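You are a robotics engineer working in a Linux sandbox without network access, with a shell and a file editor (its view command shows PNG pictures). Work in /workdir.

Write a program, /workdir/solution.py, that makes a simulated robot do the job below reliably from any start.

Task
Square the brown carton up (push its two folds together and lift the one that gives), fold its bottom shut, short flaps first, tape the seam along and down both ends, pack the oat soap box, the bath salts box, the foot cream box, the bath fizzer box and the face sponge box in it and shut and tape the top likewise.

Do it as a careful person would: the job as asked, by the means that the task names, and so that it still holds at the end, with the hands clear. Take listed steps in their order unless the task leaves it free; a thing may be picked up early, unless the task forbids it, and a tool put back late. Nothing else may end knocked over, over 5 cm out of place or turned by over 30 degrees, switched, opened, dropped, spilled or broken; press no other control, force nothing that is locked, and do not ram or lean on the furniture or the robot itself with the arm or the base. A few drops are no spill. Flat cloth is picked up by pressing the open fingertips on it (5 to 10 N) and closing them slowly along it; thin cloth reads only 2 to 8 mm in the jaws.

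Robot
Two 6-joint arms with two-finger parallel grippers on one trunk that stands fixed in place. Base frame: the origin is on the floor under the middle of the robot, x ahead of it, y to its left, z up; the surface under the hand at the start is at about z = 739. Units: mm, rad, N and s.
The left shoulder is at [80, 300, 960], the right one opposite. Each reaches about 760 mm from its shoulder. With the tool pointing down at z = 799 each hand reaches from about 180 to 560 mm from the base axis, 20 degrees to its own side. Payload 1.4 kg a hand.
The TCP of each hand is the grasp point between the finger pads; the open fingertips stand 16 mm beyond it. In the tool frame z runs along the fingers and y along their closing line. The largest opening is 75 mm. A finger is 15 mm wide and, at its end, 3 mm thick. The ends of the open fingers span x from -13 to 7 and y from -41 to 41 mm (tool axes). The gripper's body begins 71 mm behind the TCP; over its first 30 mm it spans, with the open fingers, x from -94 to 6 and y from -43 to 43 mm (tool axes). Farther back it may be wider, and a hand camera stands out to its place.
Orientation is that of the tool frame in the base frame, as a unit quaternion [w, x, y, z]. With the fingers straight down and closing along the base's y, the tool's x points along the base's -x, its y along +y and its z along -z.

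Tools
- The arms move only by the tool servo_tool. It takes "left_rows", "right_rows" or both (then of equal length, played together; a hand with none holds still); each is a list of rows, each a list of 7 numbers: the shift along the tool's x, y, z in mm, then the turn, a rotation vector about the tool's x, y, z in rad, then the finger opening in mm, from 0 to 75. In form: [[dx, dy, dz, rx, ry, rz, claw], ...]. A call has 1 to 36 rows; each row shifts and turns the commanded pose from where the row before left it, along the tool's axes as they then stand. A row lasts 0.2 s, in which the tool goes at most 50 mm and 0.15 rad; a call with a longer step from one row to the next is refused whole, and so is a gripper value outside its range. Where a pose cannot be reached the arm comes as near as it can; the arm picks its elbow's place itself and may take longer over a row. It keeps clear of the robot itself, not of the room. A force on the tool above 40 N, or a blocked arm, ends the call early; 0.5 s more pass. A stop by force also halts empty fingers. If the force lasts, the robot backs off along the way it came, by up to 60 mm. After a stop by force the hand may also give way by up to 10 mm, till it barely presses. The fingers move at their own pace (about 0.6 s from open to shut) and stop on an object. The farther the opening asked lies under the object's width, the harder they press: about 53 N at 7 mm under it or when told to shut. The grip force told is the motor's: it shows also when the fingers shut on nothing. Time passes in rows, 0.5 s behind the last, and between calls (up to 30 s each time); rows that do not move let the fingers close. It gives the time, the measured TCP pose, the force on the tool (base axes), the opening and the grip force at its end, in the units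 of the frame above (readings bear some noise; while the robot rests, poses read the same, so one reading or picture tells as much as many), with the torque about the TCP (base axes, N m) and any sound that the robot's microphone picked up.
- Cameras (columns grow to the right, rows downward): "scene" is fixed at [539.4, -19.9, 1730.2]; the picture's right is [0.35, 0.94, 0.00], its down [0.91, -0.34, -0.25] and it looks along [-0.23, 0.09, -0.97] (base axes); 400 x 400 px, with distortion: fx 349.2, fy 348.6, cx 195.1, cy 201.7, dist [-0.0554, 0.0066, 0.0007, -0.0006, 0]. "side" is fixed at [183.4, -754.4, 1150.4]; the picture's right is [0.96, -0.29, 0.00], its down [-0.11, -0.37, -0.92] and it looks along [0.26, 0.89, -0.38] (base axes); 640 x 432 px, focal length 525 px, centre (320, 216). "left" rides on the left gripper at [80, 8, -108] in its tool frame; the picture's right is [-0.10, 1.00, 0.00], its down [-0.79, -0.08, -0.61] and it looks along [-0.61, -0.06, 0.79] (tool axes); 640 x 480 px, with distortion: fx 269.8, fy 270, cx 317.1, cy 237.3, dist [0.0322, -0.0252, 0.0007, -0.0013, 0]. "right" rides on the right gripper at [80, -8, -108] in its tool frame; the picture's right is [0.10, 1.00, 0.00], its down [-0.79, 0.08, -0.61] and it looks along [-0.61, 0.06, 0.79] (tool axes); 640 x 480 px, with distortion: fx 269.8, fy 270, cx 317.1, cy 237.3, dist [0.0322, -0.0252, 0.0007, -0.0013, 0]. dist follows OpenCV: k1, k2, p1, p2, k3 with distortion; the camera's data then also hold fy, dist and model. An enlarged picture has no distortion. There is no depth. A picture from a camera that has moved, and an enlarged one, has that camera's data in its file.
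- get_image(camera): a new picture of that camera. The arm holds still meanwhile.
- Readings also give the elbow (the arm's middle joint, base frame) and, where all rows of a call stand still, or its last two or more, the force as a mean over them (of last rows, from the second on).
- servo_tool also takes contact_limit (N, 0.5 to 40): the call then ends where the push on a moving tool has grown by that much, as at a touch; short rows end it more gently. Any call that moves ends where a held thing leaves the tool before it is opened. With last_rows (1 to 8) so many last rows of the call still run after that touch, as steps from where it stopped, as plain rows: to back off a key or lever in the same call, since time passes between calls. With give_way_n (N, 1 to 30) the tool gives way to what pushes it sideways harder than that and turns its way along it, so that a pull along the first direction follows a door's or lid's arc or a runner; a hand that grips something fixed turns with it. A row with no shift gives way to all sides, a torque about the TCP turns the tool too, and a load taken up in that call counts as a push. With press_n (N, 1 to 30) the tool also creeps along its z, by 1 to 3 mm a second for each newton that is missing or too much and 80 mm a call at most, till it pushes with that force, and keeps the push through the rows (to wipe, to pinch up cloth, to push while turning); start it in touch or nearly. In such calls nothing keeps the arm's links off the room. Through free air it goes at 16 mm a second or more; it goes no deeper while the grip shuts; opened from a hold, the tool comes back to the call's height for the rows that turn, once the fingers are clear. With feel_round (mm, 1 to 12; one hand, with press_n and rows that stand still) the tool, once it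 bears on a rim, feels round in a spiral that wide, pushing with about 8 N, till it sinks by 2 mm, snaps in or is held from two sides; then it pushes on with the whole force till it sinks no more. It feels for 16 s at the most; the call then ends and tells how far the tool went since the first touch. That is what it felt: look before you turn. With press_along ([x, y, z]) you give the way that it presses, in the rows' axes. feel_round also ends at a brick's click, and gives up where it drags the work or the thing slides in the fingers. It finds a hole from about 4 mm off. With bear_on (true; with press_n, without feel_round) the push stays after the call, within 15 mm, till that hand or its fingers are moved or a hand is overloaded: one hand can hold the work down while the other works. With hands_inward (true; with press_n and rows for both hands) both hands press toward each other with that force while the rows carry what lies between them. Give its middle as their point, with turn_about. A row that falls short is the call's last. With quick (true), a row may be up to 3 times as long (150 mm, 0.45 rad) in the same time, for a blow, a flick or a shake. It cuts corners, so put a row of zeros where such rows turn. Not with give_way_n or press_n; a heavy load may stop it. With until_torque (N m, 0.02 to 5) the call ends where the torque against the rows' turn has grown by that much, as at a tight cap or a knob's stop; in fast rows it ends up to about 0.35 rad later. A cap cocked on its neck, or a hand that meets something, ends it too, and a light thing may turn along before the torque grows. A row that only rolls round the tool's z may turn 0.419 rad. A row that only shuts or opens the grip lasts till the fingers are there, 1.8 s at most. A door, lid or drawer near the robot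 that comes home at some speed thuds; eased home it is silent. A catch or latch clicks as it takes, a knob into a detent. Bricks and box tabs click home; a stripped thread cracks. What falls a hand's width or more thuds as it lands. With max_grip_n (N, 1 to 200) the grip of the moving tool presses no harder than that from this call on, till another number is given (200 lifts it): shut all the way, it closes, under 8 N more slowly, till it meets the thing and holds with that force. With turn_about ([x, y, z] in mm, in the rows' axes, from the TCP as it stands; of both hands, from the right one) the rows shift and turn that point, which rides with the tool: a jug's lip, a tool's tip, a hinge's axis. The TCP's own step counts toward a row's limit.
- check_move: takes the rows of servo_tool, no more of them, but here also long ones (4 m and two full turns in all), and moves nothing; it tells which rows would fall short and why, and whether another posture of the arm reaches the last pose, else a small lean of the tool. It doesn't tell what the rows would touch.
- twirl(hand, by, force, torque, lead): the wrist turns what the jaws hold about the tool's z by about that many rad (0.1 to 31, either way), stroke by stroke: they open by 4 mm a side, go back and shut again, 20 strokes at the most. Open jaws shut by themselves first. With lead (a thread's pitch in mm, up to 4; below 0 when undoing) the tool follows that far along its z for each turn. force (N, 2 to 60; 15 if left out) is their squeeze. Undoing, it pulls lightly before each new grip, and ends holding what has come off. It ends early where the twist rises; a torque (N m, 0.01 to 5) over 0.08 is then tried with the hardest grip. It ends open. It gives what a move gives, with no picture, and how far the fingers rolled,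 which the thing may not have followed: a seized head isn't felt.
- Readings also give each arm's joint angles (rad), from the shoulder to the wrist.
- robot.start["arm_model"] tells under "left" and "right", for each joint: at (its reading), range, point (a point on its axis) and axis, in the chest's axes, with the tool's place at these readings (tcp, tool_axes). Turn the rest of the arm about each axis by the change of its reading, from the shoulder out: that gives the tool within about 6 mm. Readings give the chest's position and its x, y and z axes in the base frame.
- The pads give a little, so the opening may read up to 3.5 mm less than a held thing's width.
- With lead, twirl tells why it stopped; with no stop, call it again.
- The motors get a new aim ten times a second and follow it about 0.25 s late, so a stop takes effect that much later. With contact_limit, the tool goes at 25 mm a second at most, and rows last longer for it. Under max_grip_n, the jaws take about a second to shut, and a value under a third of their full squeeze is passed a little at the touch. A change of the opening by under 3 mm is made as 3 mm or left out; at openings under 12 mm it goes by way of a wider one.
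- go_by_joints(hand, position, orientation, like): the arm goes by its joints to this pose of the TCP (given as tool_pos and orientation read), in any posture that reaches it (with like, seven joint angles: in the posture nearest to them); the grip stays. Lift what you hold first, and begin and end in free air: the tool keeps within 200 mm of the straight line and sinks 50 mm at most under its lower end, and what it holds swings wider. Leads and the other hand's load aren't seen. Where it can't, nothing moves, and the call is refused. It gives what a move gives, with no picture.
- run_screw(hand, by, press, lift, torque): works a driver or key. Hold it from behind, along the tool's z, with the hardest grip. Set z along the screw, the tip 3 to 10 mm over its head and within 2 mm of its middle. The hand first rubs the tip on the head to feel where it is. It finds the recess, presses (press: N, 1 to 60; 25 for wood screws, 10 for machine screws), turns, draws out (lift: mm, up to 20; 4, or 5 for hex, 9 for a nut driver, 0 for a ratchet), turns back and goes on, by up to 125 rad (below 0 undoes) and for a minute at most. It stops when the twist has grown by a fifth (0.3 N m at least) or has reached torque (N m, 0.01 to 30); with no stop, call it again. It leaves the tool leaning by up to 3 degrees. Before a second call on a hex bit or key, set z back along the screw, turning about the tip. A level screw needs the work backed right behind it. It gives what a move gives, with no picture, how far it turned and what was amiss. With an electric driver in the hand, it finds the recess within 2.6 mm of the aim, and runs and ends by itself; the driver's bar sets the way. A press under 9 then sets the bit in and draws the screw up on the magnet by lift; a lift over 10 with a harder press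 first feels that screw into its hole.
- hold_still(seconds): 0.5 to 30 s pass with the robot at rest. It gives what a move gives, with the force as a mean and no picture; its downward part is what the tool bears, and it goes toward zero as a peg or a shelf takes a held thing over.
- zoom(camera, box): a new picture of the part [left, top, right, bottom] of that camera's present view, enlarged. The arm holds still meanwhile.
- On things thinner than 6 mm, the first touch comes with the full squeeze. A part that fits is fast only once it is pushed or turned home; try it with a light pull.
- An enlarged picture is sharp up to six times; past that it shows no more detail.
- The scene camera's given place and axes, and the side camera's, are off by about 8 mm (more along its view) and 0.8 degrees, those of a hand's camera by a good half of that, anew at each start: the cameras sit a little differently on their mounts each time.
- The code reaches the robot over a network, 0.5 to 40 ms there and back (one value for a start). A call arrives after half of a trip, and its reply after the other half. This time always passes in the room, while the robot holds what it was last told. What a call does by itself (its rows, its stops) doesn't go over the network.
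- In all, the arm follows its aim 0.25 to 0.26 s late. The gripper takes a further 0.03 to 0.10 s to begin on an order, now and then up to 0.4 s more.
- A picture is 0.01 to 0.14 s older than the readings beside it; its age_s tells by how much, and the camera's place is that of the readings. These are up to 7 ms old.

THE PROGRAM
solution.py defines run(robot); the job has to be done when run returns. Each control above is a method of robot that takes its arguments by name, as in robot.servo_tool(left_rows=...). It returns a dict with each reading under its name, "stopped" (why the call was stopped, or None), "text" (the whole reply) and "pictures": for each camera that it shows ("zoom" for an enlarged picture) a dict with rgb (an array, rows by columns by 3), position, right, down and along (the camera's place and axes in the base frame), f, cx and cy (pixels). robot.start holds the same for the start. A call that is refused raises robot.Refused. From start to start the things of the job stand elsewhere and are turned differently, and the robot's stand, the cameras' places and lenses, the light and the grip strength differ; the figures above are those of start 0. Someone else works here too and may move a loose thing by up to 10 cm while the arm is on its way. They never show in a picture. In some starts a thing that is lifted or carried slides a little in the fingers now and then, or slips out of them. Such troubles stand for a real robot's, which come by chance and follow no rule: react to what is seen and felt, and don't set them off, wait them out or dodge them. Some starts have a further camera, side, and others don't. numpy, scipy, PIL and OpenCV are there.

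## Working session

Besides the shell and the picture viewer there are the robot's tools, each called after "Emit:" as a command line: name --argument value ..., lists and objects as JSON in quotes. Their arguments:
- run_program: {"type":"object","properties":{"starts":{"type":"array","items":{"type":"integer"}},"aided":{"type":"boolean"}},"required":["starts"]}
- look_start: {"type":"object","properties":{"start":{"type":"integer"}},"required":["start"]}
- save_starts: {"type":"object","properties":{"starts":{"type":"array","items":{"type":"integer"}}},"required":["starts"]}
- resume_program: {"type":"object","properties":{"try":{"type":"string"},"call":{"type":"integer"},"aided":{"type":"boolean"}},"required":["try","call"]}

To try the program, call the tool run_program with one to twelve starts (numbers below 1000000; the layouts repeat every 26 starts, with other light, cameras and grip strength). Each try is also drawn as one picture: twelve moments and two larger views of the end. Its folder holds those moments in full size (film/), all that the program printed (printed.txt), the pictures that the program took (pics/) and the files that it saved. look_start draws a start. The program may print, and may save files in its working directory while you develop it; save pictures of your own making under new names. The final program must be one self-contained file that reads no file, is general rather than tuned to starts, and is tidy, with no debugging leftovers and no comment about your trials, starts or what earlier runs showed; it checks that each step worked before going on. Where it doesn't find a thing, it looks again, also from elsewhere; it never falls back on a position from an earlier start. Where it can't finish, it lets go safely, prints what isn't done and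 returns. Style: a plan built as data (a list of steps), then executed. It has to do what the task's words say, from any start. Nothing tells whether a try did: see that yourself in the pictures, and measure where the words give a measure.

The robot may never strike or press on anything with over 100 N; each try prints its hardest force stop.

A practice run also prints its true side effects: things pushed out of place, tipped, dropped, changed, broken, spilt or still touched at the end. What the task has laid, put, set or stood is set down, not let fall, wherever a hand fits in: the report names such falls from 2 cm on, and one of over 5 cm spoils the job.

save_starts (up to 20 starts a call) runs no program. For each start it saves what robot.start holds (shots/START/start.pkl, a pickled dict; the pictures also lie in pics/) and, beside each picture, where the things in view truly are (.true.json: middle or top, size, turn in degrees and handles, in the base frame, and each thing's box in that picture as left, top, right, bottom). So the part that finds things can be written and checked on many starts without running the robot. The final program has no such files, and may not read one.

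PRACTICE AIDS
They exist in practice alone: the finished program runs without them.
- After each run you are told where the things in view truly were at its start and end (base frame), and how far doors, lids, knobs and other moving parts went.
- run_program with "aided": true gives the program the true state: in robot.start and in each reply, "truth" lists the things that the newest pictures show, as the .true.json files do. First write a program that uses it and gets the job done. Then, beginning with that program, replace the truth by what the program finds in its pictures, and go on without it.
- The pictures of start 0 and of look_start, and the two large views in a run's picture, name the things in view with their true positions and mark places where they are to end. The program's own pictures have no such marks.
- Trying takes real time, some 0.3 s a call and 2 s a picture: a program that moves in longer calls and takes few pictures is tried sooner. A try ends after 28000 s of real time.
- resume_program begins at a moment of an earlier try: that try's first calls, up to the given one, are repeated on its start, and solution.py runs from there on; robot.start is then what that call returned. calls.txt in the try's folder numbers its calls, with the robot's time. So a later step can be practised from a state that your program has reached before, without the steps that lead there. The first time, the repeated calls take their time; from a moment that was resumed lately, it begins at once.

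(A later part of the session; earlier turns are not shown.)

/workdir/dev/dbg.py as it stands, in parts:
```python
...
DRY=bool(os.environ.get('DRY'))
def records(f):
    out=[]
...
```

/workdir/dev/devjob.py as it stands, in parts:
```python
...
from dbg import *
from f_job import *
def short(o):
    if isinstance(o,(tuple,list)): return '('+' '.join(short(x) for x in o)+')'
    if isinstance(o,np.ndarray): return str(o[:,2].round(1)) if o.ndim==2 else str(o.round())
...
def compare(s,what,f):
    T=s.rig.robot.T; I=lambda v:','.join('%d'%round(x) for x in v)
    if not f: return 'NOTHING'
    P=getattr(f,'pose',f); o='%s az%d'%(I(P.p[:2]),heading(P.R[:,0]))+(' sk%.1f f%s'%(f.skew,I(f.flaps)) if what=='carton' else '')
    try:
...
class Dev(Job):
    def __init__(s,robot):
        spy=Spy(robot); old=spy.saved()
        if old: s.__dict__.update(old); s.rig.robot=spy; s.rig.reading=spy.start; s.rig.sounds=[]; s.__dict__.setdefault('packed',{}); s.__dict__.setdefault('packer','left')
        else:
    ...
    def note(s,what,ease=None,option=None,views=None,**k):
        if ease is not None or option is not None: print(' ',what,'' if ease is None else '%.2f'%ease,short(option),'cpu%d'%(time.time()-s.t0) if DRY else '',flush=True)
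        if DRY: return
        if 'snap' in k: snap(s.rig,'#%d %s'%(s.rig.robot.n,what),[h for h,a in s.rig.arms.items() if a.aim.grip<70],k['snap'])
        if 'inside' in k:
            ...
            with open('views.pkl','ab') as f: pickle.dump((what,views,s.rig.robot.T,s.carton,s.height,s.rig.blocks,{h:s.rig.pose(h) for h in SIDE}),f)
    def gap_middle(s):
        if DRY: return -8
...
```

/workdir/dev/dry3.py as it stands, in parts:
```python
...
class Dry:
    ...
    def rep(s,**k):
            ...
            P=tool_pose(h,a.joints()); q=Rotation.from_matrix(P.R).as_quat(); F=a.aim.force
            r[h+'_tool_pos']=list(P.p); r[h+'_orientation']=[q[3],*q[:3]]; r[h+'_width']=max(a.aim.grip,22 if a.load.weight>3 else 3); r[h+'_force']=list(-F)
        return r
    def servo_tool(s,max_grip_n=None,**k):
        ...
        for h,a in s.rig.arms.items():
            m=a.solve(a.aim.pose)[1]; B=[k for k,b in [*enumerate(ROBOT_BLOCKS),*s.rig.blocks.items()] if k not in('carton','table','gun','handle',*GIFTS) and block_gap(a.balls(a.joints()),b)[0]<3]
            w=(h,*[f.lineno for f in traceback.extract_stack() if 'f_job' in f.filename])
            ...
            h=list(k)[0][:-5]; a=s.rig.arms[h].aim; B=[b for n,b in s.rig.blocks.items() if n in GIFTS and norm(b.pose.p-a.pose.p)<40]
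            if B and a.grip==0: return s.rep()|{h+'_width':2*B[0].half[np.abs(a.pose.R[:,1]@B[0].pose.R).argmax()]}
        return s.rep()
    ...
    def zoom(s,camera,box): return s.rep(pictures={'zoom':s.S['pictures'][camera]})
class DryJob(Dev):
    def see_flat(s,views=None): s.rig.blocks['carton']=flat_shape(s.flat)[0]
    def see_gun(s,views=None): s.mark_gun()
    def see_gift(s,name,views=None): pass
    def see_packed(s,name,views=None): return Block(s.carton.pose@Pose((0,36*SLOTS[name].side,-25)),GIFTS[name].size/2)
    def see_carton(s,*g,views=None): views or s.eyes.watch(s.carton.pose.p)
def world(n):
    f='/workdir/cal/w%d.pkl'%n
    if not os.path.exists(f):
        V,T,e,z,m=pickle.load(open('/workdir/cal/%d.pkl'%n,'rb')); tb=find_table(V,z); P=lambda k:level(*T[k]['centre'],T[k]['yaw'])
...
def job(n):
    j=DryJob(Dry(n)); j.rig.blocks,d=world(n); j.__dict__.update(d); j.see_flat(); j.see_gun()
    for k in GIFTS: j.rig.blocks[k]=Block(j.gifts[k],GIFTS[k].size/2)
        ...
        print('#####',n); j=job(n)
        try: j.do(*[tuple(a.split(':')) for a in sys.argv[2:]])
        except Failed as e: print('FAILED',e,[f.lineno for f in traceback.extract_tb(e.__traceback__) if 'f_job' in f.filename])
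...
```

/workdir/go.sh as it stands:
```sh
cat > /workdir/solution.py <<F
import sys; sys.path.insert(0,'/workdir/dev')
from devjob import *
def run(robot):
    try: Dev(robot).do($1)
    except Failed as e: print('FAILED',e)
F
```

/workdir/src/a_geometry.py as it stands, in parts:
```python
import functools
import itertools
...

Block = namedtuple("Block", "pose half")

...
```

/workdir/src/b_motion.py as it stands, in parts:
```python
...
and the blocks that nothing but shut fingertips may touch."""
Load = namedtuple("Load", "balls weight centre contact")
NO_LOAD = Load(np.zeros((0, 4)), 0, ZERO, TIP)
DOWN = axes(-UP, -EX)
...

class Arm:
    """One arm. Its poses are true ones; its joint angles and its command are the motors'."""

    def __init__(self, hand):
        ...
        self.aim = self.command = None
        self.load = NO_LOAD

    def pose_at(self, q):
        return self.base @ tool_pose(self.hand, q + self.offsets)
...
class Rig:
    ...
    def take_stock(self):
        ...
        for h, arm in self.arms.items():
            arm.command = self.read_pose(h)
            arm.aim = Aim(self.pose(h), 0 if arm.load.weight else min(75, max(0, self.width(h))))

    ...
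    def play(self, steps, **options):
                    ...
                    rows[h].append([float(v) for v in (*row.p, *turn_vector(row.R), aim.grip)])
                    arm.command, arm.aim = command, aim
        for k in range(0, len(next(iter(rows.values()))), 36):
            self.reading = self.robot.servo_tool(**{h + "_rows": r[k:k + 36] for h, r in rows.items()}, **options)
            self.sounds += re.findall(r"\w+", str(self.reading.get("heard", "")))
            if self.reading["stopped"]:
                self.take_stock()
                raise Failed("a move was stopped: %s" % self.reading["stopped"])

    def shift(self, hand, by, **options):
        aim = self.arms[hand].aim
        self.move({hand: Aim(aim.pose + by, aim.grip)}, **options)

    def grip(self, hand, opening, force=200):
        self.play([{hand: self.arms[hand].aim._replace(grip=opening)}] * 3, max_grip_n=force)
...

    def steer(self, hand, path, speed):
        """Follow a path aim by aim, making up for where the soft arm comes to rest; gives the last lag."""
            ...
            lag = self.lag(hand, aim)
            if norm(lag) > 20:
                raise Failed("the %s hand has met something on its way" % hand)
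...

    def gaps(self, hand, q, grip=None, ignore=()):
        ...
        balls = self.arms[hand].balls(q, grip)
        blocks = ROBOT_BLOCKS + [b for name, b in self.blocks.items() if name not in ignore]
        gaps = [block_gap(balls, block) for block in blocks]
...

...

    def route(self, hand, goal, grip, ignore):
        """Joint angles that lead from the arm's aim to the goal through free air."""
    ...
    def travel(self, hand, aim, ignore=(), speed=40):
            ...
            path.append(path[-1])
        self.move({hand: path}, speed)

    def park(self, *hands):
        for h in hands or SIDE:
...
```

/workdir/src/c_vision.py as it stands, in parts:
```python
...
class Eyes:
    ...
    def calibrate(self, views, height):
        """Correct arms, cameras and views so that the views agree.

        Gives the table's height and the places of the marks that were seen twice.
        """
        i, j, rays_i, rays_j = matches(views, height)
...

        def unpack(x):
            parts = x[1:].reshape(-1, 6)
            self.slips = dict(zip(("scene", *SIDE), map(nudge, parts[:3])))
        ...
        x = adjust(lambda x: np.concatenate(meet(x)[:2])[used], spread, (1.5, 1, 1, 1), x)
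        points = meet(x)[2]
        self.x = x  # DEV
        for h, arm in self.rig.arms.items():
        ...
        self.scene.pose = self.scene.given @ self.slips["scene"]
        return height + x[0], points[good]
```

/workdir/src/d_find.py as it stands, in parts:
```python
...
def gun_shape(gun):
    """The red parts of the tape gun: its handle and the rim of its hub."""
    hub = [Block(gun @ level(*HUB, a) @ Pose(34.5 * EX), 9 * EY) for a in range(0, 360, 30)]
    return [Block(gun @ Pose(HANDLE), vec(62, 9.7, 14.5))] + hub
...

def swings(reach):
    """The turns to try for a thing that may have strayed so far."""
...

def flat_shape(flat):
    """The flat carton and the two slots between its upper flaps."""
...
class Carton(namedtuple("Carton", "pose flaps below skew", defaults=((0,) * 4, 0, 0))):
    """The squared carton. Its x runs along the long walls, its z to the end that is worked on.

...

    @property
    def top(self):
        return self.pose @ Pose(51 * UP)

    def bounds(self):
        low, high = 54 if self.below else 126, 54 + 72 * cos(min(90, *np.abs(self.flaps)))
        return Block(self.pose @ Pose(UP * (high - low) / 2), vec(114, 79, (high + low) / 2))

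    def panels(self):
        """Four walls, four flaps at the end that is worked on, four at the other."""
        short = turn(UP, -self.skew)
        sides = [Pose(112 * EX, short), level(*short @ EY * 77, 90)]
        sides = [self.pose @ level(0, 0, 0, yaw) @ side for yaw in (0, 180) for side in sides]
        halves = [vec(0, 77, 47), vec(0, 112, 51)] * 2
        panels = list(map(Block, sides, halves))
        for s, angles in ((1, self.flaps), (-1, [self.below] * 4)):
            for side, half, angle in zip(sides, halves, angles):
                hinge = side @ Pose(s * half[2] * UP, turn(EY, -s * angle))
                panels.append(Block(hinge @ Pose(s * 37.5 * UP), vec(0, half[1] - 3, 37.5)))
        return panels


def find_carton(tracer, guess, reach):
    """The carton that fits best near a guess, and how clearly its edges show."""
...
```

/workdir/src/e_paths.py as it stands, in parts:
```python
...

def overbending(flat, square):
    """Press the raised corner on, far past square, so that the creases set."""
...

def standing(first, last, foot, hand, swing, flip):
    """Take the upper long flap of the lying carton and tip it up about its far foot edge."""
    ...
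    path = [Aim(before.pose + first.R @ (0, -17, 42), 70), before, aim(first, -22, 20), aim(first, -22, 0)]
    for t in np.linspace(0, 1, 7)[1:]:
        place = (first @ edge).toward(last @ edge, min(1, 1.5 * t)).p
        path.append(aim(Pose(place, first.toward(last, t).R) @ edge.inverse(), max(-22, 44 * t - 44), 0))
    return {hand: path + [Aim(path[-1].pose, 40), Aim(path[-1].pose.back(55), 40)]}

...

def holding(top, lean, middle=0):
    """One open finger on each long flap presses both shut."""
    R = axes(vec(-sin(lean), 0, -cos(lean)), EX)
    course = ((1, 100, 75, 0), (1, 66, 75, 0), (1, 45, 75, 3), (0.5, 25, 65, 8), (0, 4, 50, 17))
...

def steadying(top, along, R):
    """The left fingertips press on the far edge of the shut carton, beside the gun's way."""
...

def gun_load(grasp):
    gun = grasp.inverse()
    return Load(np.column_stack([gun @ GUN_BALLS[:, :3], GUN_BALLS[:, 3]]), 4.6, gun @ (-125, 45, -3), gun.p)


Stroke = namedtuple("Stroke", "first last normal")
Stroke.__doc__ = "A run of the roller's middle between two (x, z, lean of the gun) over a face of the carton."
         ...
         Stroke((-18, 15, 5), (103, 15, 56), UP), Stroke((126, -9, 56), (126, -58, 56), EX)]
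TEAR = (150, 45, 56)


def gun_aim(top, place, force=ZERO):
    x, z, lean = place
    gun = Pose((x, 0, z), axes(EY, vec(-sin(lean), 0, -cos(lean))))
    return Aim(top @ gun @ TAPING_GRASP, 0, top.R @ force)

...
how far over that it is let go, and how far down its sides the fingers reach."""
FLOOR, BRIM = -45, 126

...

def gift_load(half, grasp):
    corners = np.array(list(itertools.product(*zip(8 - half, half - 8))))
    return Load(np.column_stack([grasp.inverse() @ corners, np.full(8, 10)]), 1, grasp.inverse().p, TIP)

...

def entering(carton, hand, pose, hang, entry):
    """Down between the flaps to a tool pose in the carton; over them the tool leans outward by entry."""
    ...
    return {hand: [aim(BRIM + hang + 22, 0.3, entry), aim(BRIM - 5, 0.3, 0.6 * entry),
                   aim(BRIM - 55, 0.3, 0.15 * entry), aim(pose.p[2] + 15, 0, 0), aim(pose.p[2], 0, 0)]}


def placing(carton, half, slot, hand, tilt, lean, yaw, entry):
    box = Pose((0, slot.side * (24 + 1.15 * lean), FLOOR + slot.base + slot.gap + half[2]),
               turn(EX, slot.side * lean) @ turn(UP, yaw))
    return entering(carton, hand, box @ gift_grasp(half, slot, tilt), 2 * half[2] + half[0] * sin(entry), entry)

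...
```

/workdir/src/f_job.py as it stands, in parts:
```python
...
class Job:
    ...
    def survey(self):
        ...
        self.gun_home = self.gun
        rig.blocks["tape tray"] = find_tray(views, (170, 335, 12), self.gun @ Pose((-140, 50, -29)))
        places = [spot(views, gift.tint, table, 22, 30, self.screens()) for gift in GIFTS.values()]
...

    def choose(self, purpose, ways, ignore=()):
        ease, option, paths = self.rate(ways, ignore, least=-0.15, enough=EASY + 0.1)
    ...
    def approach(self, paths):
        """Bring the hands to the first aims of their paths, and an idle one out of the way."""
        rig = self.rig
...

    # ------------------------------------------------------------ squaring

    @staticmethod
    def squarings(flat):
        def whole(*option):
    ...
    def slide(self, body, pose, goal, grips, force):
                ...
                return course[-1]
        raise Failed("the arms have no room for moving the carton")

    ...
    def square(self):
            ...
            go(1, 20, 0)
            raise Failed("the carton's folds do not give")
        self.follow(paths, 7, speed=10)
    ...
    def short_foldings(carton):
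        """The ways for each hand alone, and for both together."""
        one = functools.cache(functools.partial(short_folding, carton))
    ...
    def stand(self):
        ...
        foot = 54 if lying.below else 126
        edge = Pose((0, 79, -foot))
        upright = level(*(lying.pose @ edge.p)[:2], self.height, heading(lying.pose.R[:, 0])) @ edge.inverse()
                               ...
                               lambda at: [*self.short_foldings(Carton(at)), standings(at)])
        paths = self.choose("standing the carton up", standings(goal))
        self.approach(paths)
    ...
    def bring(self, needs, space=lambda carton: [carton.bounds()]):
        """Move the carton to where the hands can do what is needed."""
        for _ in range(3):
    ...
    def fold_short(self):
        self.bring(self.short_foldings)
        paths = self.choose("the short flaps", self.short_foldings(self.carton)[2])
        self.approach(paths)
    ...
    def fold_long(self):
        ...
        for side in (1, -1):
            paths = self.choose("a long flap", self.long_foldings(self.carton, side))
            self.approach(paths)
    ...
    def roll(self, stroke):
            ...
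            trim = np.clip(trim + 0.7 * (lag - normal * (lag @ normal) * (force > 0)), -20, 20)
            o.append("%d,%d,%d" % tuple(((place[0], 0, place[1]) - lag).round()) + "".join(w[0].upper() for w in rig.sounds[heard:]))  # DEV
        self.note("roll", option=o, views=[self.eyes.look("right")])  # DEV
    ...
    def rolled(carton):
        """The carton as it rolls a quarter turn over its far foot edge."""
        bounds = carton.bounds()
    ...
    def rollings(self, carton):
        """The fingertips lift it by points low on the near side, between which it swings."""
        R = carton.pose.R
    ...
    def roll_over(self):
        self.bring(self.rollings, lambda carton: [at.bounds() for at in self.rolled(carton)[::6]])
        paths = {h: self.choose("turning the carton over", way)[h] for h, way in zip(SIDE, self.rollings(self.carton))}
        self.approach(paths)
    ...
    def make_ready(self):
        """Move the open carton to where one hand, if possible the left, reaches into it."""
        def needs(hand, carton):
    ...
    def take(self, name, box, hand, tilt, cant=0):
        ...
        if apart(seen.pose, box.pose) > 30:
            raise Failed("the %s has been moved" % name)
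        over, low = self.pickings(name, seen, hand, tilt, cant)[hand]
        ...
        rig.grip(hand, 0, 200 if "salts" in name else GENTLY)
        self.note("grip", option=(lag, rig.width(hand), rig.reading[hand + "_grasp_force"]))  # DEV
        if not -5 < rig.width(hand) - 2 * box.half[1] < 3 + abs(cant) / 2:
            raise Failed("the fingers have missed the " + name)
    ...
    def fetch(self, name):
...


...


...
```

```bash
cd /workdir && python3 - <<'E'
s=open('src/b_motion.py').read()
s=s.replace('''Load = namedtuple("Load", "balls weight centre contact")
NO_LOAD = Load(np.zeros((0, 4)), 0, ZERO, TIP)''','''Load = namedtuple("Load", "names grasp balls weight centre contact")
Load.__doc__ = """What a hand carries: the names of its blocks, the tool's pose on it, and in the
tool frame the balls that fill it, its weight's centre and the point that does the work."""
NO_LOAD = Load((), Pose(), np.zeros((0, 4)), 0, ZERO, TIP)''')
s=s.replace('''        self.load = NO_LOAD

    def pose_at''','''        self.load, self.push = NO_LOAD, ZERO

    def pose_at''')
s=s.replace('''        for k in range(0, len(next(iter(rows.values()))), 36):
            self.reading = self.robot.servo_tool(**{h + "_rows": r[k:k + 36] for h, r in rows.items()}, **options)
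            self.sounds += re.findall(r"\\w+", str(self.reading.get("heard", "")))
            if self.reading["stopped"]:
                self.take_stock()
                raise Failed("a move was stopped: %s" % self.reading["stopped"])
''','''        for k in range(0, len(next(iter(rows.values()))), 36):
            self.reading = self.robot.servo_tool(**{h + "_rows": r[k:k + 36] for h, r in rows.items()}, **options)
            self.sounds += re.findall(r"\\w+", str(self.reading.get("heard", "")))
            trouble = self.reading["stopped"]
            for h, arm in self.arms.items():
                arm.astray |= h + " hand out of reach" in self.reading["text"]
                if arm.load.weight and (self.width(h) < 12 or h + " hand): the held thing left" in str(trouble)):
                    trouble, arm.load = "the %s has slipped from the fingers" % arm.load.names[0], NO_LOAD
            if trouble:
                self.take_stock()
                raise Failed(trouble)
''')
s=s.replace("arm.command, arm.aim = command, aim","arm.command, arm.aim, arm.push = command, aim, aim.force")
s=s.replace("self.load, self.push = NO_LOAD, ZERO","self.load, self.push, self.astray = NO_LOAD, ZERO, False")
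s=s.replace('''        blocks = ROBOT_BLOCKS + [b for name, b in self.blocks.items() if name not in ignore]''','''        ignore = (*ignore, *self.arms[hand].load.names)
        blocks = ROBOT_BLOCKS + [b for name, b in self.blocks.items() if name not in ignore]''')
s+='''
    def withdraw(self):
        """Ease off whatever the hands press on, and raise them till they are clear."""
        paths = {}
        for h, arm in self.arms.items():
            paths[h] = [Aim(arm.aim.pose + -15 * arm.push / max(norm(arm.push), 1), arm.aim.grip)]
            while len(paths[h]) < 11 and self.gaps(h, arm.solve(paths[h][-1].pose)[0], None, ["other arm"]) < 15:
                higher = paths[h][-1].pose.back(8) + 14 * UP
                if arm.solve(higher)[1] < 0:
                    break
                paths[h].append(Aim(higher, arm.aim.grip))
        self.move(paths, 12)
'''
open('src/b_motion.py','w').write(s)
E
grep -n "out of reach" runs/0[5-7]*/printed.txt | cut -c1-260; grep -n "go_by_joints" -r runs/*/calls.txt | head
```

```text
runs/052_start10/printed.txt:1:  >> left hand out of reach, approached as far as the arm can: row 18 (row 18: the arm would meet the robot's body; short by 4.0 mm and 0.122 rad)
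runs/052_start10/printed.txt:2:  >> left hand out of reach, approached as far as the arm can: row 1 (row 1: the arm would meet the robot's body; short by 9.0 mm and 0.105 rad)
runs/052_start10/printed.txt:3:  >> left hand out of reach, approached as far as the arm can: row 8 (row 8: joint 3 at its end (1 is at the shoulder); short by 7.0 mm and 0.105 rad)
runs/052_start10/printed.txt:4:  >> left hand out of reach, approached as far as the arm can: row 2 (row 2: joint 3 at its end (1 is at the shoulder); short by 7.0 mm and 0.122 rad)
runs/052_start10/printed.txt:5:  >> left hand out of reach, approached as far as the arm can: row 8 (row 8: the arm would meet the robot's body; short by 4.0 mm and 0.017 rad)
runs/073_start22/printed.txt:4:  >> left hand out of reach, approached as far as the arm can: row 4 (row 4: the arm would meet the other arm; short by 19.0 mm and 0.035 rad)
runs/073_start22/printed.txt:5:  >> right hand out of reach, approached as far as the arm can: row 4 (row 4: the arm would meet the other arm; short by 8.0 mm and 0.017 rad)
runs/073_start22/printed.txt:8:  >> left hand out of reach, approached as far as the arm can: row 10 (row 10: the arm would meet the other arm; short by 5.0 mm and 0.0 rad)
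runs/006_start0/calls.txt:1:1 1.6 s go_by_joints
runs/006_start0/calls.txt:2:2 2.7 s go_by_joints
runs/007_start0/calls.txt:2:2 1.4 s go_by_joints
runs/007_start0/calls.txt:3:3 2.5 s go_by_joints
runs/008_start4/calls.txt:1:1 1.3 s go_by_joints
runs/008_start4/calls.txt:2:2 2.5 s go_by_joints
runs/010_start4/calls.txt:1:1 1.5 s go_by_joints
runs/010_start4/calls.txt:2:2 2.7 s go_by_joints
runs/011_start4/calls.txt:1:1 1.1 s go_by_joints
runs/011_start4/calls.txt:4:4 5.5 s go_by_joints
```

```bash
cd /workdir && python3 - <<'E'
s=open('src/b_motion.py').read()
s=s.replace('''            if trouble:
                self.take_stock()
                raise Failed(trouble)
''','''            if self.reading["stopped"]:
                self.take_stock()
            if trouble:
                raise Failed(trouble)

    def resync(self, hand):
        """After a row that fell short, bring the robot's command back to the one kept here."""
        arm = self.arms[hand]
        if arm.astray:
            x, y, z, w = Rotation.from_matrix(arm.command.R).as_quat().tolist()
            with contextlib.suppress(self.robot.Refused):
                self.reading = self.robot.go_by_joints(hand=hand, position=arm.command.p.tolist(),
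                                                       orientation=[w, x, y, z])
                arm.astray = False
''')
s=s.replace("            arm.command = self.read_pose(h)\n","            arm.command, arm.astray = self.read_pose(h), False\n")
s=s.replace('''        self.move({hand: path}, speed)

    def park''','''        self.resync(hand)
        self.move({hand: path}, speed)
        self.resync(hand)

    def park''')
open('src/b_motion.py','w').write(s)
s=open('src/a_geometry.py').read().replace("import functools","import contextlib\nimport functools",1); open('src/a_geometry.py','w').write(s)
s=open('src/e_paths.py').read()
s=s.replace('''    return Load(np.column_stack([gun @ GUN_BALLS[:, :3], GUN_BALLS[:, 3]]), 4.6, gun @ (-125, 45, -3), gun.p)''','''    balls = np.column_stack([gun @ GUN_BALLS[:, :3], GUN_BALLS[:, 3]])
    return Load(("tape gun", "handle"), grasp, balls, 4.6, gun @ (-125, 45, -3), gun.p)''')
s=s.replace('''def gift_load(half, grasp):''','''def gift_load(name, half, grasp):''').replace('''    return Load(np.column_stack([grasp.inverse() @ corners, np.full(8, 10)]), 1, grasp.inverse().p, TIP)''','''    balls = np.column_stack([grasp.inverse() @ corners, np.full(8, 10)])
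    return Load((name,), grasp, balls, 1, grasp.inverse().p, TIP)''')
open('src/e_paths.py','w').write(s)
s=open('dev/dbg.py').read()
s=s.replace("def records(f):","""import b_motion as _b
_new=_b.Load.__new__
_b.Load.__new__=lambda c,*a,**k:_new(c,*(a if len(a)!=4 else (('tape gun','handle')*(a[1]>3),Pose(),*a)),**k)
_b.Arm.push,_b.Arm.astray=ZERO,False
def records(f):""")
open('dev/dbg.py','w').write(s)
E
python3 - <<'E'
import sys; sys.path.insert(0,'/workdir/dev')
from st import *
ims=[]
for r in records('/workdir/runs/075_start4/views.pkl'):
    if r[0] in('hover','spread'): ims.append(r[1][0].rgb)
R=records('/workdir/runs/067_start4/views.pkl'); print([r[0] for r in R])
ims+=[r[1][0].rgb for r in R if r[0] in('on tray','lifted','roll')][:3]
tools.grid(ims,3,'/workdir/v/a.png')
E
```

```text
['on tray', 'lifted', 'carton', 'roll', 'roll', 'roll', 'roll', 'carton']
```

View /workdir/v/a.png

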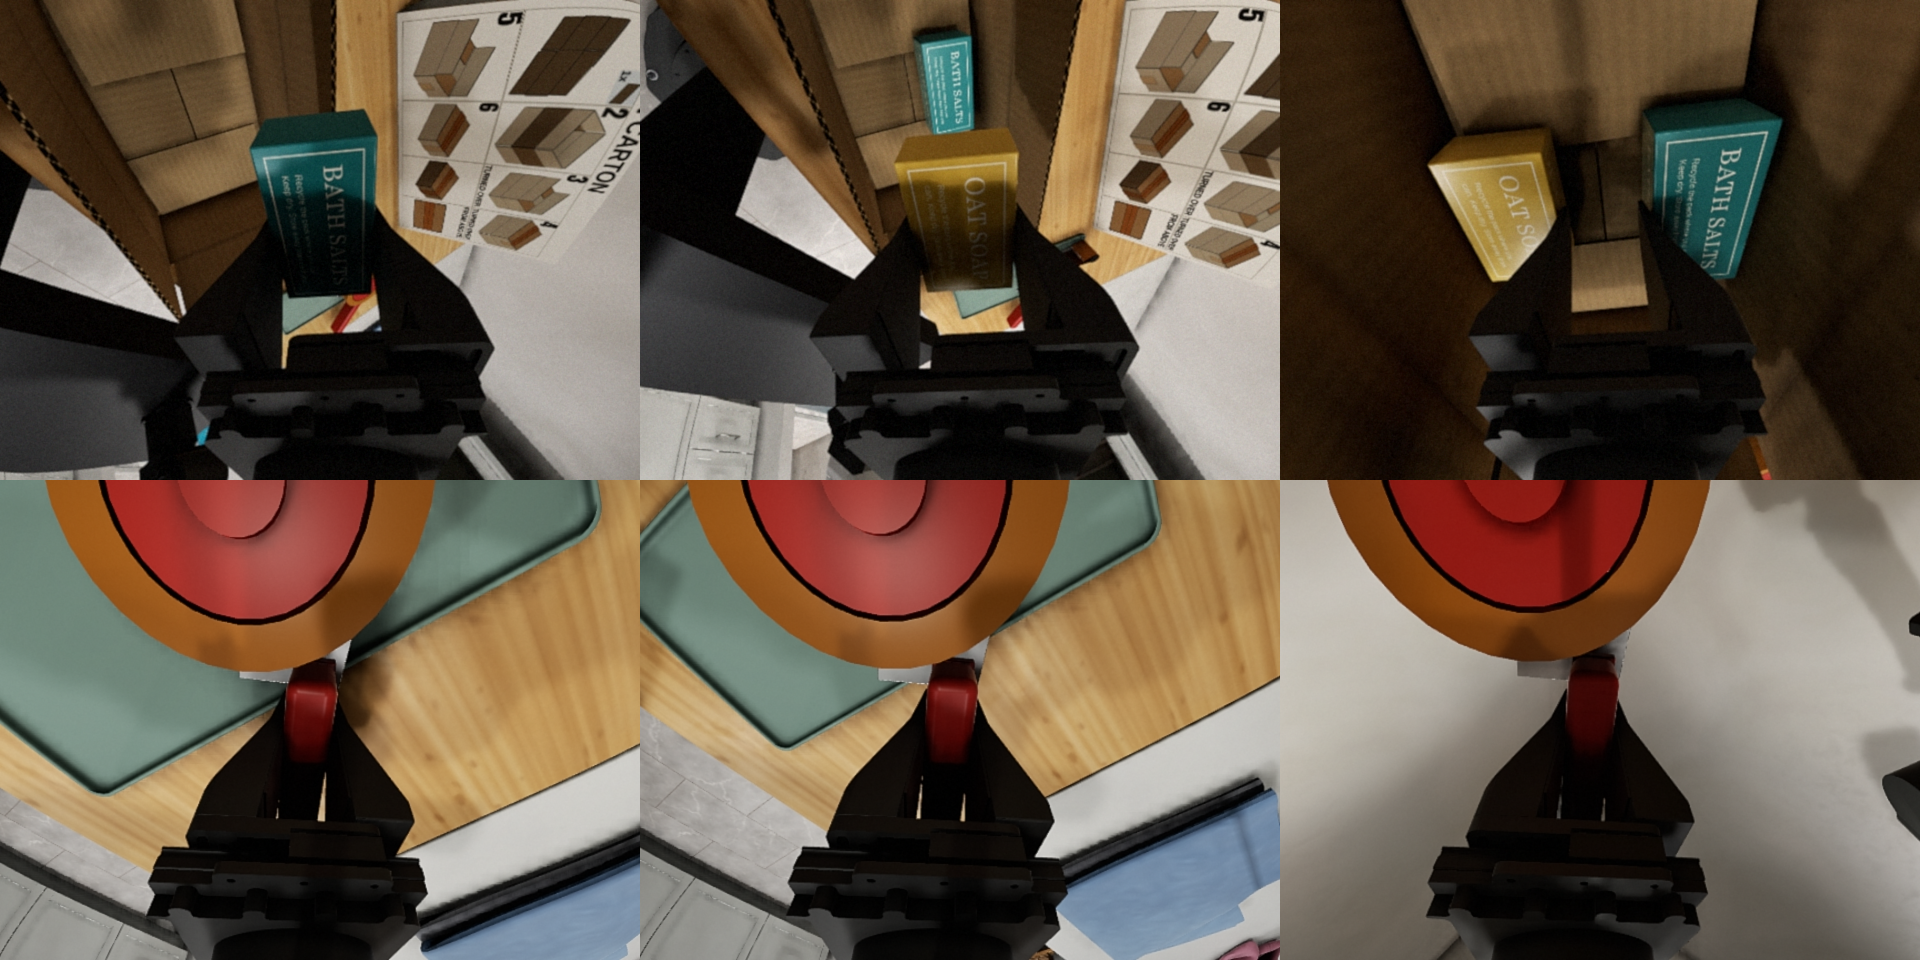

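```bash
cd /workdir && cat > dev/f9.py <<'E'
import sys; sys.path.insert(0,'/workdir/dev')
from st import *
ims=[]
def ring(g,r,z,n=24): return [Block(g@level(*HUB[:2],z,a)@Pose(r*EX),r*np.pi/n*EY) for a in range(0,360,360//n)]
for run in sys.argv[1:]:
  for r in records('/workdir/runs/%s/views.pkl'%run):
    if r[0] not in('on tray','lifted','roll'): continue
    v=r[1][0]; tool=r[6]['right']; G=r[2].get('red tape gun'); g0=tool@TAPING_GRASP.inverse(); o=r[0]
    def gun(x): return tool@Pose((x[0],x[1],x[2]),turn(EY,x[3]))@TAPING_GRASP.inverse()
    for shape,tint in ((gun_shape,RED),(lambda g:gun_shape(g)[:1]+ring(g,34.5,26),RED)):
        tr=Tracer([v],tint); x=tr.refine(lambda x:shape(gun(x)),(5,1,2,5),(8,6,4,3,2,2))
        o+=' | %s roller %s q%.2f'%(x,(g0.inverse()@gun(x)).p,tr.support(shape(gun(x))).mean())
    if G: h=g0.inverse()@G['handles'][0]; c=g0.inverse()@G['centre']; o+=' | truth h%s c%s'%(h,c)
    print(o); ims.append(draw(v,shape(gun(x)))[:320,40:480])
tools.grid(ims[:6],3,'/workdir/v/a.png')
E
python3 dev/f9.py 067_start4
```

```text
on tray | [-2.4  0.7  0.1  3.5] roller [-2.7 -0.7 11.2] q0.49 | [-2.7  0.8  0.1  3.5] roller [-3.  -0.8 11.3] q0.63 | truth h[-237.3   33.     7.6] c[-143.4   49.8    2.2]
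lifted | [-2.4  0.4 -0.1  1.7] roller [-2.5 -0.4  5.5] q0.49 | [-2.5  0.6 -0.1  2. ] roller [-2.6 -0.6  6.4] q0.70 | truth h[-238.2   32.     7.9] c[-145.2   49.3   -0.1]
roll | [-0.2  0.4 -0.1  1.6] roller [-0.3 -0.4  5.6] q0.51 | [ 0.   0.6 -0.2  2.2] roller [-0.2 -0.6  7.6] q0.69 | truth h[-232.7   32.3   11.7] c[-138.6   48.5    3.5]
roll | [-0.4  0.3 -0.1  1. ] roller [-0.5 -0.3  3.2] q0.51 | [-0.   0.6 -0.1  1.7] roller [-0.1 -0.6  5.8] q0.68 | truth h[-232.9   32.    11.8] c[-139.8   47.8    4.8]
roll | [-0.1  0.4 -0.1  1.6] roller [-0.2 -0.4  5.6] q0.53 | [ 0.3  0.6 -0.2  2.3] roller [ 0.1 -0.6  7.9] q0.69 | truth h[-234.4   31.5   12.6] c[-141.6   49.1    5. ]
roll | [-0.3  0.1 -0.1  0.7] roller [-0.4 -0.1  2.2] q0.50 | [-0.1  0.5 -0.1  1.4] roller [-0.2 -0.5  4.7] q0.65 | truth h[-234.4   32.    13. ] c[-141.3   48.6    4.6]
```

View /workdir/v/a.png

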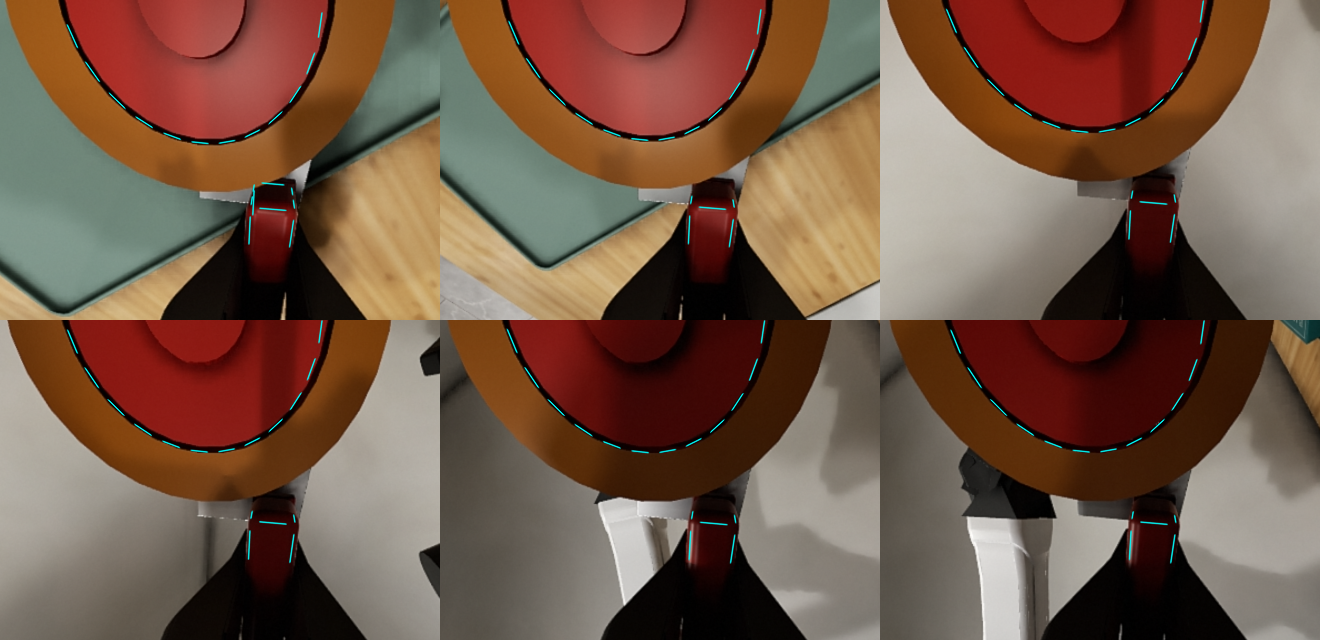

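```bash
cd /workdir && cat > src/f_bench.py <<'E'
from e_paths import *

# ---------------------------------------------------------------- what is on the table

SURVEY = [(-0.03, 0.13, 2.53, -0.35, 1.13, 1.62), (-0.01, 0.46, 1.95, 0.53, 0.68, 1.43),
          (1.0, 0.56, 0.96, 1.33, 1.82, 1.69), (0.84, 0.83, 0.83, 1.18, 1.72, -0.83),
          (0.89, -0.08, 2.62, 0, 2.41, -1.8), (0.24, 0.25, 1.26, 1.36, 1.21, -1.45)]
EASY = 0.25
MOVES = sorted((0.08 * any((x, y, yaw)) + math.hypot(x, y, 2 * yaw) / 3000, x, y, yaw)
               for x in range(-180, 181, 30) for y in range(-240, 241, 40) for yaw in range(-80, 81, 8))
Ways = namedtuple("Ways", "make options load", defaults=(NO_LOAD,))
Ways.__doc__ = "The paths make(*option) that would do a thing, with this load in the right hand."


def ways(make, *choices, load=NO_LOAD):
    return Ways(make, list(itertools.product(*choices)), load)


class Bench:
    """Keeps track of the things on the table, and chooses places and paths among them."""

    def __init__(self, robot):
        self.rig = Rig(robot)
        self.eyes = Eyes(self.rig)
        self.table = self.height = self.carton = self.gun = self.gun_home = None
        self.guesses, self.packed = [], {}

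    def note(self, *what, **how):  # DEV
        pass  # DEV

    def survey(self):
        rig, eyes, height = self.rig, self.eyes, 739
        rig.blocks = {"table": Block(Pose((900, 0, 750)), vec(750, 1200, 80)),
                      "leaflet": Block(Pose((800, 0, 850)), vec(240, 900, 400)),
                      "wall": Block(Pose((400, 580, 1000)), vec(900, 200, 900))}
        rig.park("right", "left")
        views = [eyes.look("scene", vec(520, y, height), 560) for y in (-330, 0, 330)]
        more = []
        for h, target in (("left", vec(470, 330, height)), ("right", vec(430, -520, height))):
            for q in SURVEY:
                rig.travel(h, Aim(tool_pose(h, q), 75))
                more.append(eyes.look(h))
            eyes.peer(h, target, 390)
            views.append(eyes.look(h))
            rig.park(h)
            views.append(eyes.look(h))
        self.height = eyes.calibrate(views + more, height)
        self.note("survey", views=views + more)  # DEV
        self.table = table = find_table(views + more, self.height)
        rig.blocks = {"table": table, "leaflet": find_leaflet(views, table),
                      "wall": Block(table.pose @ Pose((0, table.half[1] + 200, 0)), vec(1500, 200, 1500))}
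        self.take_inventory(views)

    def take_inventory(self, views):
        blocks, table = self.rig.blocks, self.table
        self.gun = table.pose @ Pose(table.half * (0, -0.8, 1))
        self.see_gun(views)
        self.gun_home = self.gun
        blocks["tape tray"] = find_tray(views, (170, 335, 12), self.gun @ Pose((-140, 50, -29)))
        spots = [spot(views, gift.tint, table, 22, 30, self.screens()) for gift in GIFTS.values()]
        places = [place for place, amount in spots if amount > 0.3]
        middle = np.median(places or [table.pose @ (table.half * (-0.5, 0.6, 1)) + 22 * UP], 0)
        close = self.eyes.watch(middle, hands=["left"])
        blocks["gift tray"] = tray = find_tray(views + close, (190, 280, 12), Pose(middle - 16 * UP))
        for name in GIFTS:
            blocks[name] = tray
            self.see_gift(name, views + close)
        x, y, _ = (tray.pose.p + self.gun @ HANDLE) / 2
        self.guesses = [lying(level(x, y, self.height + 7, heading(self.gun @ HUB - tray.pose.p)), 0)]
        self.see_carton(views)

    def screens(self):
        return [block for name, block in self.rig.blocks.items()
                if name in ("leaflet", "tape gun", "handle", "carton")]

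    def seek(self, what, find, place, views):
        """Find a thing in the given views, else in new ones of its place, else of those beside it."""
        places = [place + y * self.table.pose.R[:, 1] for y in (0, 130, -130)]
        for views in itertools.chain([views] if views else [], map(self.eyes.watch, places)):
            found = find(views, 48) or find(views, 160)
            self.note(what, views=views, found=found)  # DEV
            if found:
                return found
        raise Failed("the %s is not to be seen" % what)

    def see_gun(self, views=None):
        self.mark("tape gun", self.seek("tape gun", lambda views, _: find_gun(views, self.table),
                                        self.gun @ HUB, views))

    def see_gift(self, name, views=None):
        blocks = self.rig.blocks
        x, y, _ = place = blocks[name].pose.p

        def find(views, reach):
            area = self.table if reach > 100 else Block(Pose((x, y, self.height)), vec(130, 130, 0))
            return find_gift(views, area, GIFTS[name], blocks["gift tray"], self.screens())
        blocks[name] = self.seek(name, find, place, views)

    def see(self, name, views=None):
        """Find the tape gun or a box again; gives its pose."""
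        if name in GIFTS:
            self.see_gift(name, views)
        else:
            self.see_gun(views)
        return self.place(name)

    def place(self, name):
        return self.rig.blocks[name].pose if name in GIFTS else self.gun

    def mark(self, name, pose):
        blocks = self.rig.blocks
        if name in GIFTS:
            blocks[name] = blocks[name]._replace(pose=pose)
        else:
            self.gun = pose
            blocks[name] = Block(pose @ Pose((-75, 51, 0)), vec(87, 64, 29))
            blocks["handle"] = Block(pose @ Pose(HANDLE), vec(63, 11, 16))

    def see_packed(self, names, views):
        """Note where in the carton's frame those of some boxes lie that show in it."""
        carton = self.carton
        for name in names:
            floor = Block(carton.pose @ Pose((FLOOR + SLOTS[name].base - 7) * UP), vec(100, 65, 0))
            box = find_gift(views, floor, GIFTS[name], None, carton.panels()[:8])
            self.note(name, views=views, found=box)  # DEV
            if box:
                self.packed[name] = box._replace(pose=carton.pose.inverse() @ box.pose)
                self.rig.blocks.pop(name, None)

    def see_load(self, hand, pivot, spread):
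        """Measure how a load has shifted in the fingers, and turned about a point of the tool's frame."""
        arm, tool = self.rig.arms[hand], self.rig.pose(hand)
        name, views = arm.load.names[0], [self.eyes.look(hand)]
        half = self.rig.blocks[name].half
        shape, tint = (solid(2 * half), GIFTS[name].tint) if name in GIFTS else (gun_shape, RED)

        def held(x):
            return Pose(pivot + x[:3], turn(EY, x[3])) @ Pose(-pivot) @ arm.load.grasp.inverse()

        x = Tracer(views, tint).refine(lambda x: shape(tool @ held(x)), spread, (12, 8, 6, 4, 3, 2))
        arm.load = load(name, half, held(x * (1, 0, 1, 1)).inverse())
        self.note("load", option=tuple(x.round(1)), views=views)  # DEV
        return norm(x[:3])

    def see_carton(self, views=None):
        """Find the carton in whichever of the guessed states fits best."""
        def find(views, reach):
            tracer = Tracer(views)
            fits = [find_carton(tracer, guess, reach) for guess in self.guesses]
            carton, support = max(fits, key=lambda fit: fit[1])
            self.supports = [fit[1] for fit in fits]  # DEV
            return carton if support > 0.48 else None
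        self.expect(self.seek("carton", find, self.guesses[0].pose.p, views))

    def expect(self, carton, *others):
        self.carton, self.guesses = carton, [carton, *others]
        self.rig.blocks["carton"] = carton.bounds()

    def rate(self, ways, ignore=(), **limits):
        """The ease of the best of some ways, its option and its paths."""
        arm = self.rig.arms["right"]
        held, arm.load = arm.load, ways.load
        best = self.rig.best(ways.make, ways.options, ("carton", "other arm", *ignore), **limits)
        arm.load = held
        return best

    def choose(self, purpose, ways, ignore=(), enough=EASY + 0.1):
        """The option and the paths of the best of some ways."""
        ease, option, paths = self.rate(ways, ignore, least=-0.15, enough=enough)
        self.note(purpose, ease=ease, option=option)  # DEV
        if not paths:
            raise Failed("the arms have no room for " + purpose)
        return option, paths

    def room(self, block, own="carton"):
        """How far a block on the table is from the table's edge and from other things."""
        points = stretches([block]).mean(1)
        inside = (self.table.half - np.abs(self.table.pose.inverse() @ points))[:, :2].min()
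        balls = np.column_stack([points, np.full(len(points), 8)])
        others = [b for name, b in self.rig.blocks.items() if name not in ("table", own)]
        return min(inside, *(block_gap(balls, other) for other in others + ROBOT_BLOCKS))

    def station(self, carton, needs, space=lambda carton: [carton], best=-0.3):
        """A place near a carton's with room for space(carton), where needs(carton) can be done."""
        found = carton
        for cost, x, y, yaw in MOVES:
            least = best + cost
            if least >= EASY:
                break
            moved = carton._replace(pose=Pose(carton.pose.p + (x, y, 0), turn(UP, yaw) @ carton.pose.R))
            ease = min(EASY, *(self.room(state.bounds()) / 80 for state in space(moved)))
            for need in needs(moved) if ease > least else ():
                ease = min(ease, self.rate(need, ["table"], enough=ease, least=least)[0])
                if ease <= least:
                    break
            if ease > least:
                best, found = ease - cost, moved
        self.note("station", ease=best, option=(*found.pose.p[:2], heading(found.pose.R[:, 0]), apart(found.pose, carton.pose)))  # DEV
        return found, best
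E
cat > src/g_job.py <<'E'
from f_bench import *

# ---------------------------------------------------------------- the ways to do each thing

SWINGS = sorted(range(-72, 73, 12), key=abs)
INWARD = [R for R in TURNS if R[1, 2] > 0.45 and R[2, 2] < -0.4]
GIFT_GRASPS = sorted(itertools.product(range(-60, 61, 15), (0, 12, -12, 24, -24, 36, -36)),
                     key=lambda grasp: abs(grasp[0]) + 4 * abs(grasp[1]))
SPOTS = sorted(itertools.product(range(260, 561, 40), range(-400, 441, 40), range(0, 360, 30), range(4)),
               key=lambda spot: math.hypot(spot[0] - 380, spot[1] - 100))
GUN = load("tape gun", None, TAPING_GRASP)


def slidings(course, point, out, force):
    """The ways for each hand to lead the carton through some states."""
    body, poses = course[0].bounds(), [carton.pose for carton in course]
    return [ways(functools.partial(sliding, body, poses, h, point + s * out * (body.half + 3), s * out, force),
                 (10, 25, 40, 55), (0, 30, 45, 55)) for h, s in SIDE.items()]


def squarings(carton):
    def outline(*option):
        return {h: path[1:3] + path[6::3] for h, path in squaring(carton, *option).items()}
    return ways(outline, (42, 36, 30), (0.2, 0, 0.4), (0, -20, 20))


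def reachings(carton):
    def reach(hand, swing):
        return {hand: standing(carton.pose, carton.pose, hand, swing, 1 if swing > 0 else -1, 0)[hand][:2]}
    return ways(reach, SIDE, SWINGS)


def short_foldings(carton):
    """The ways for each hand alone, and for both together."""
    one = functools.cache(functools.partial(short_folding, carton))
    left, right = (ways(functools.partial(one, h), (15, 30, 0, 40), (0, 15 * s, 30 * s)) for h, s in SIDE.items())
    return [left, right, ways(lambda a, b: {**left.make(*a), **right.make(*b)}, left.options, right.options)]


def long_foldings(carton, side):
    return ways(functools.partial(long_folding, carton, side), SIDE, ROOFS)


def holdings(carton):
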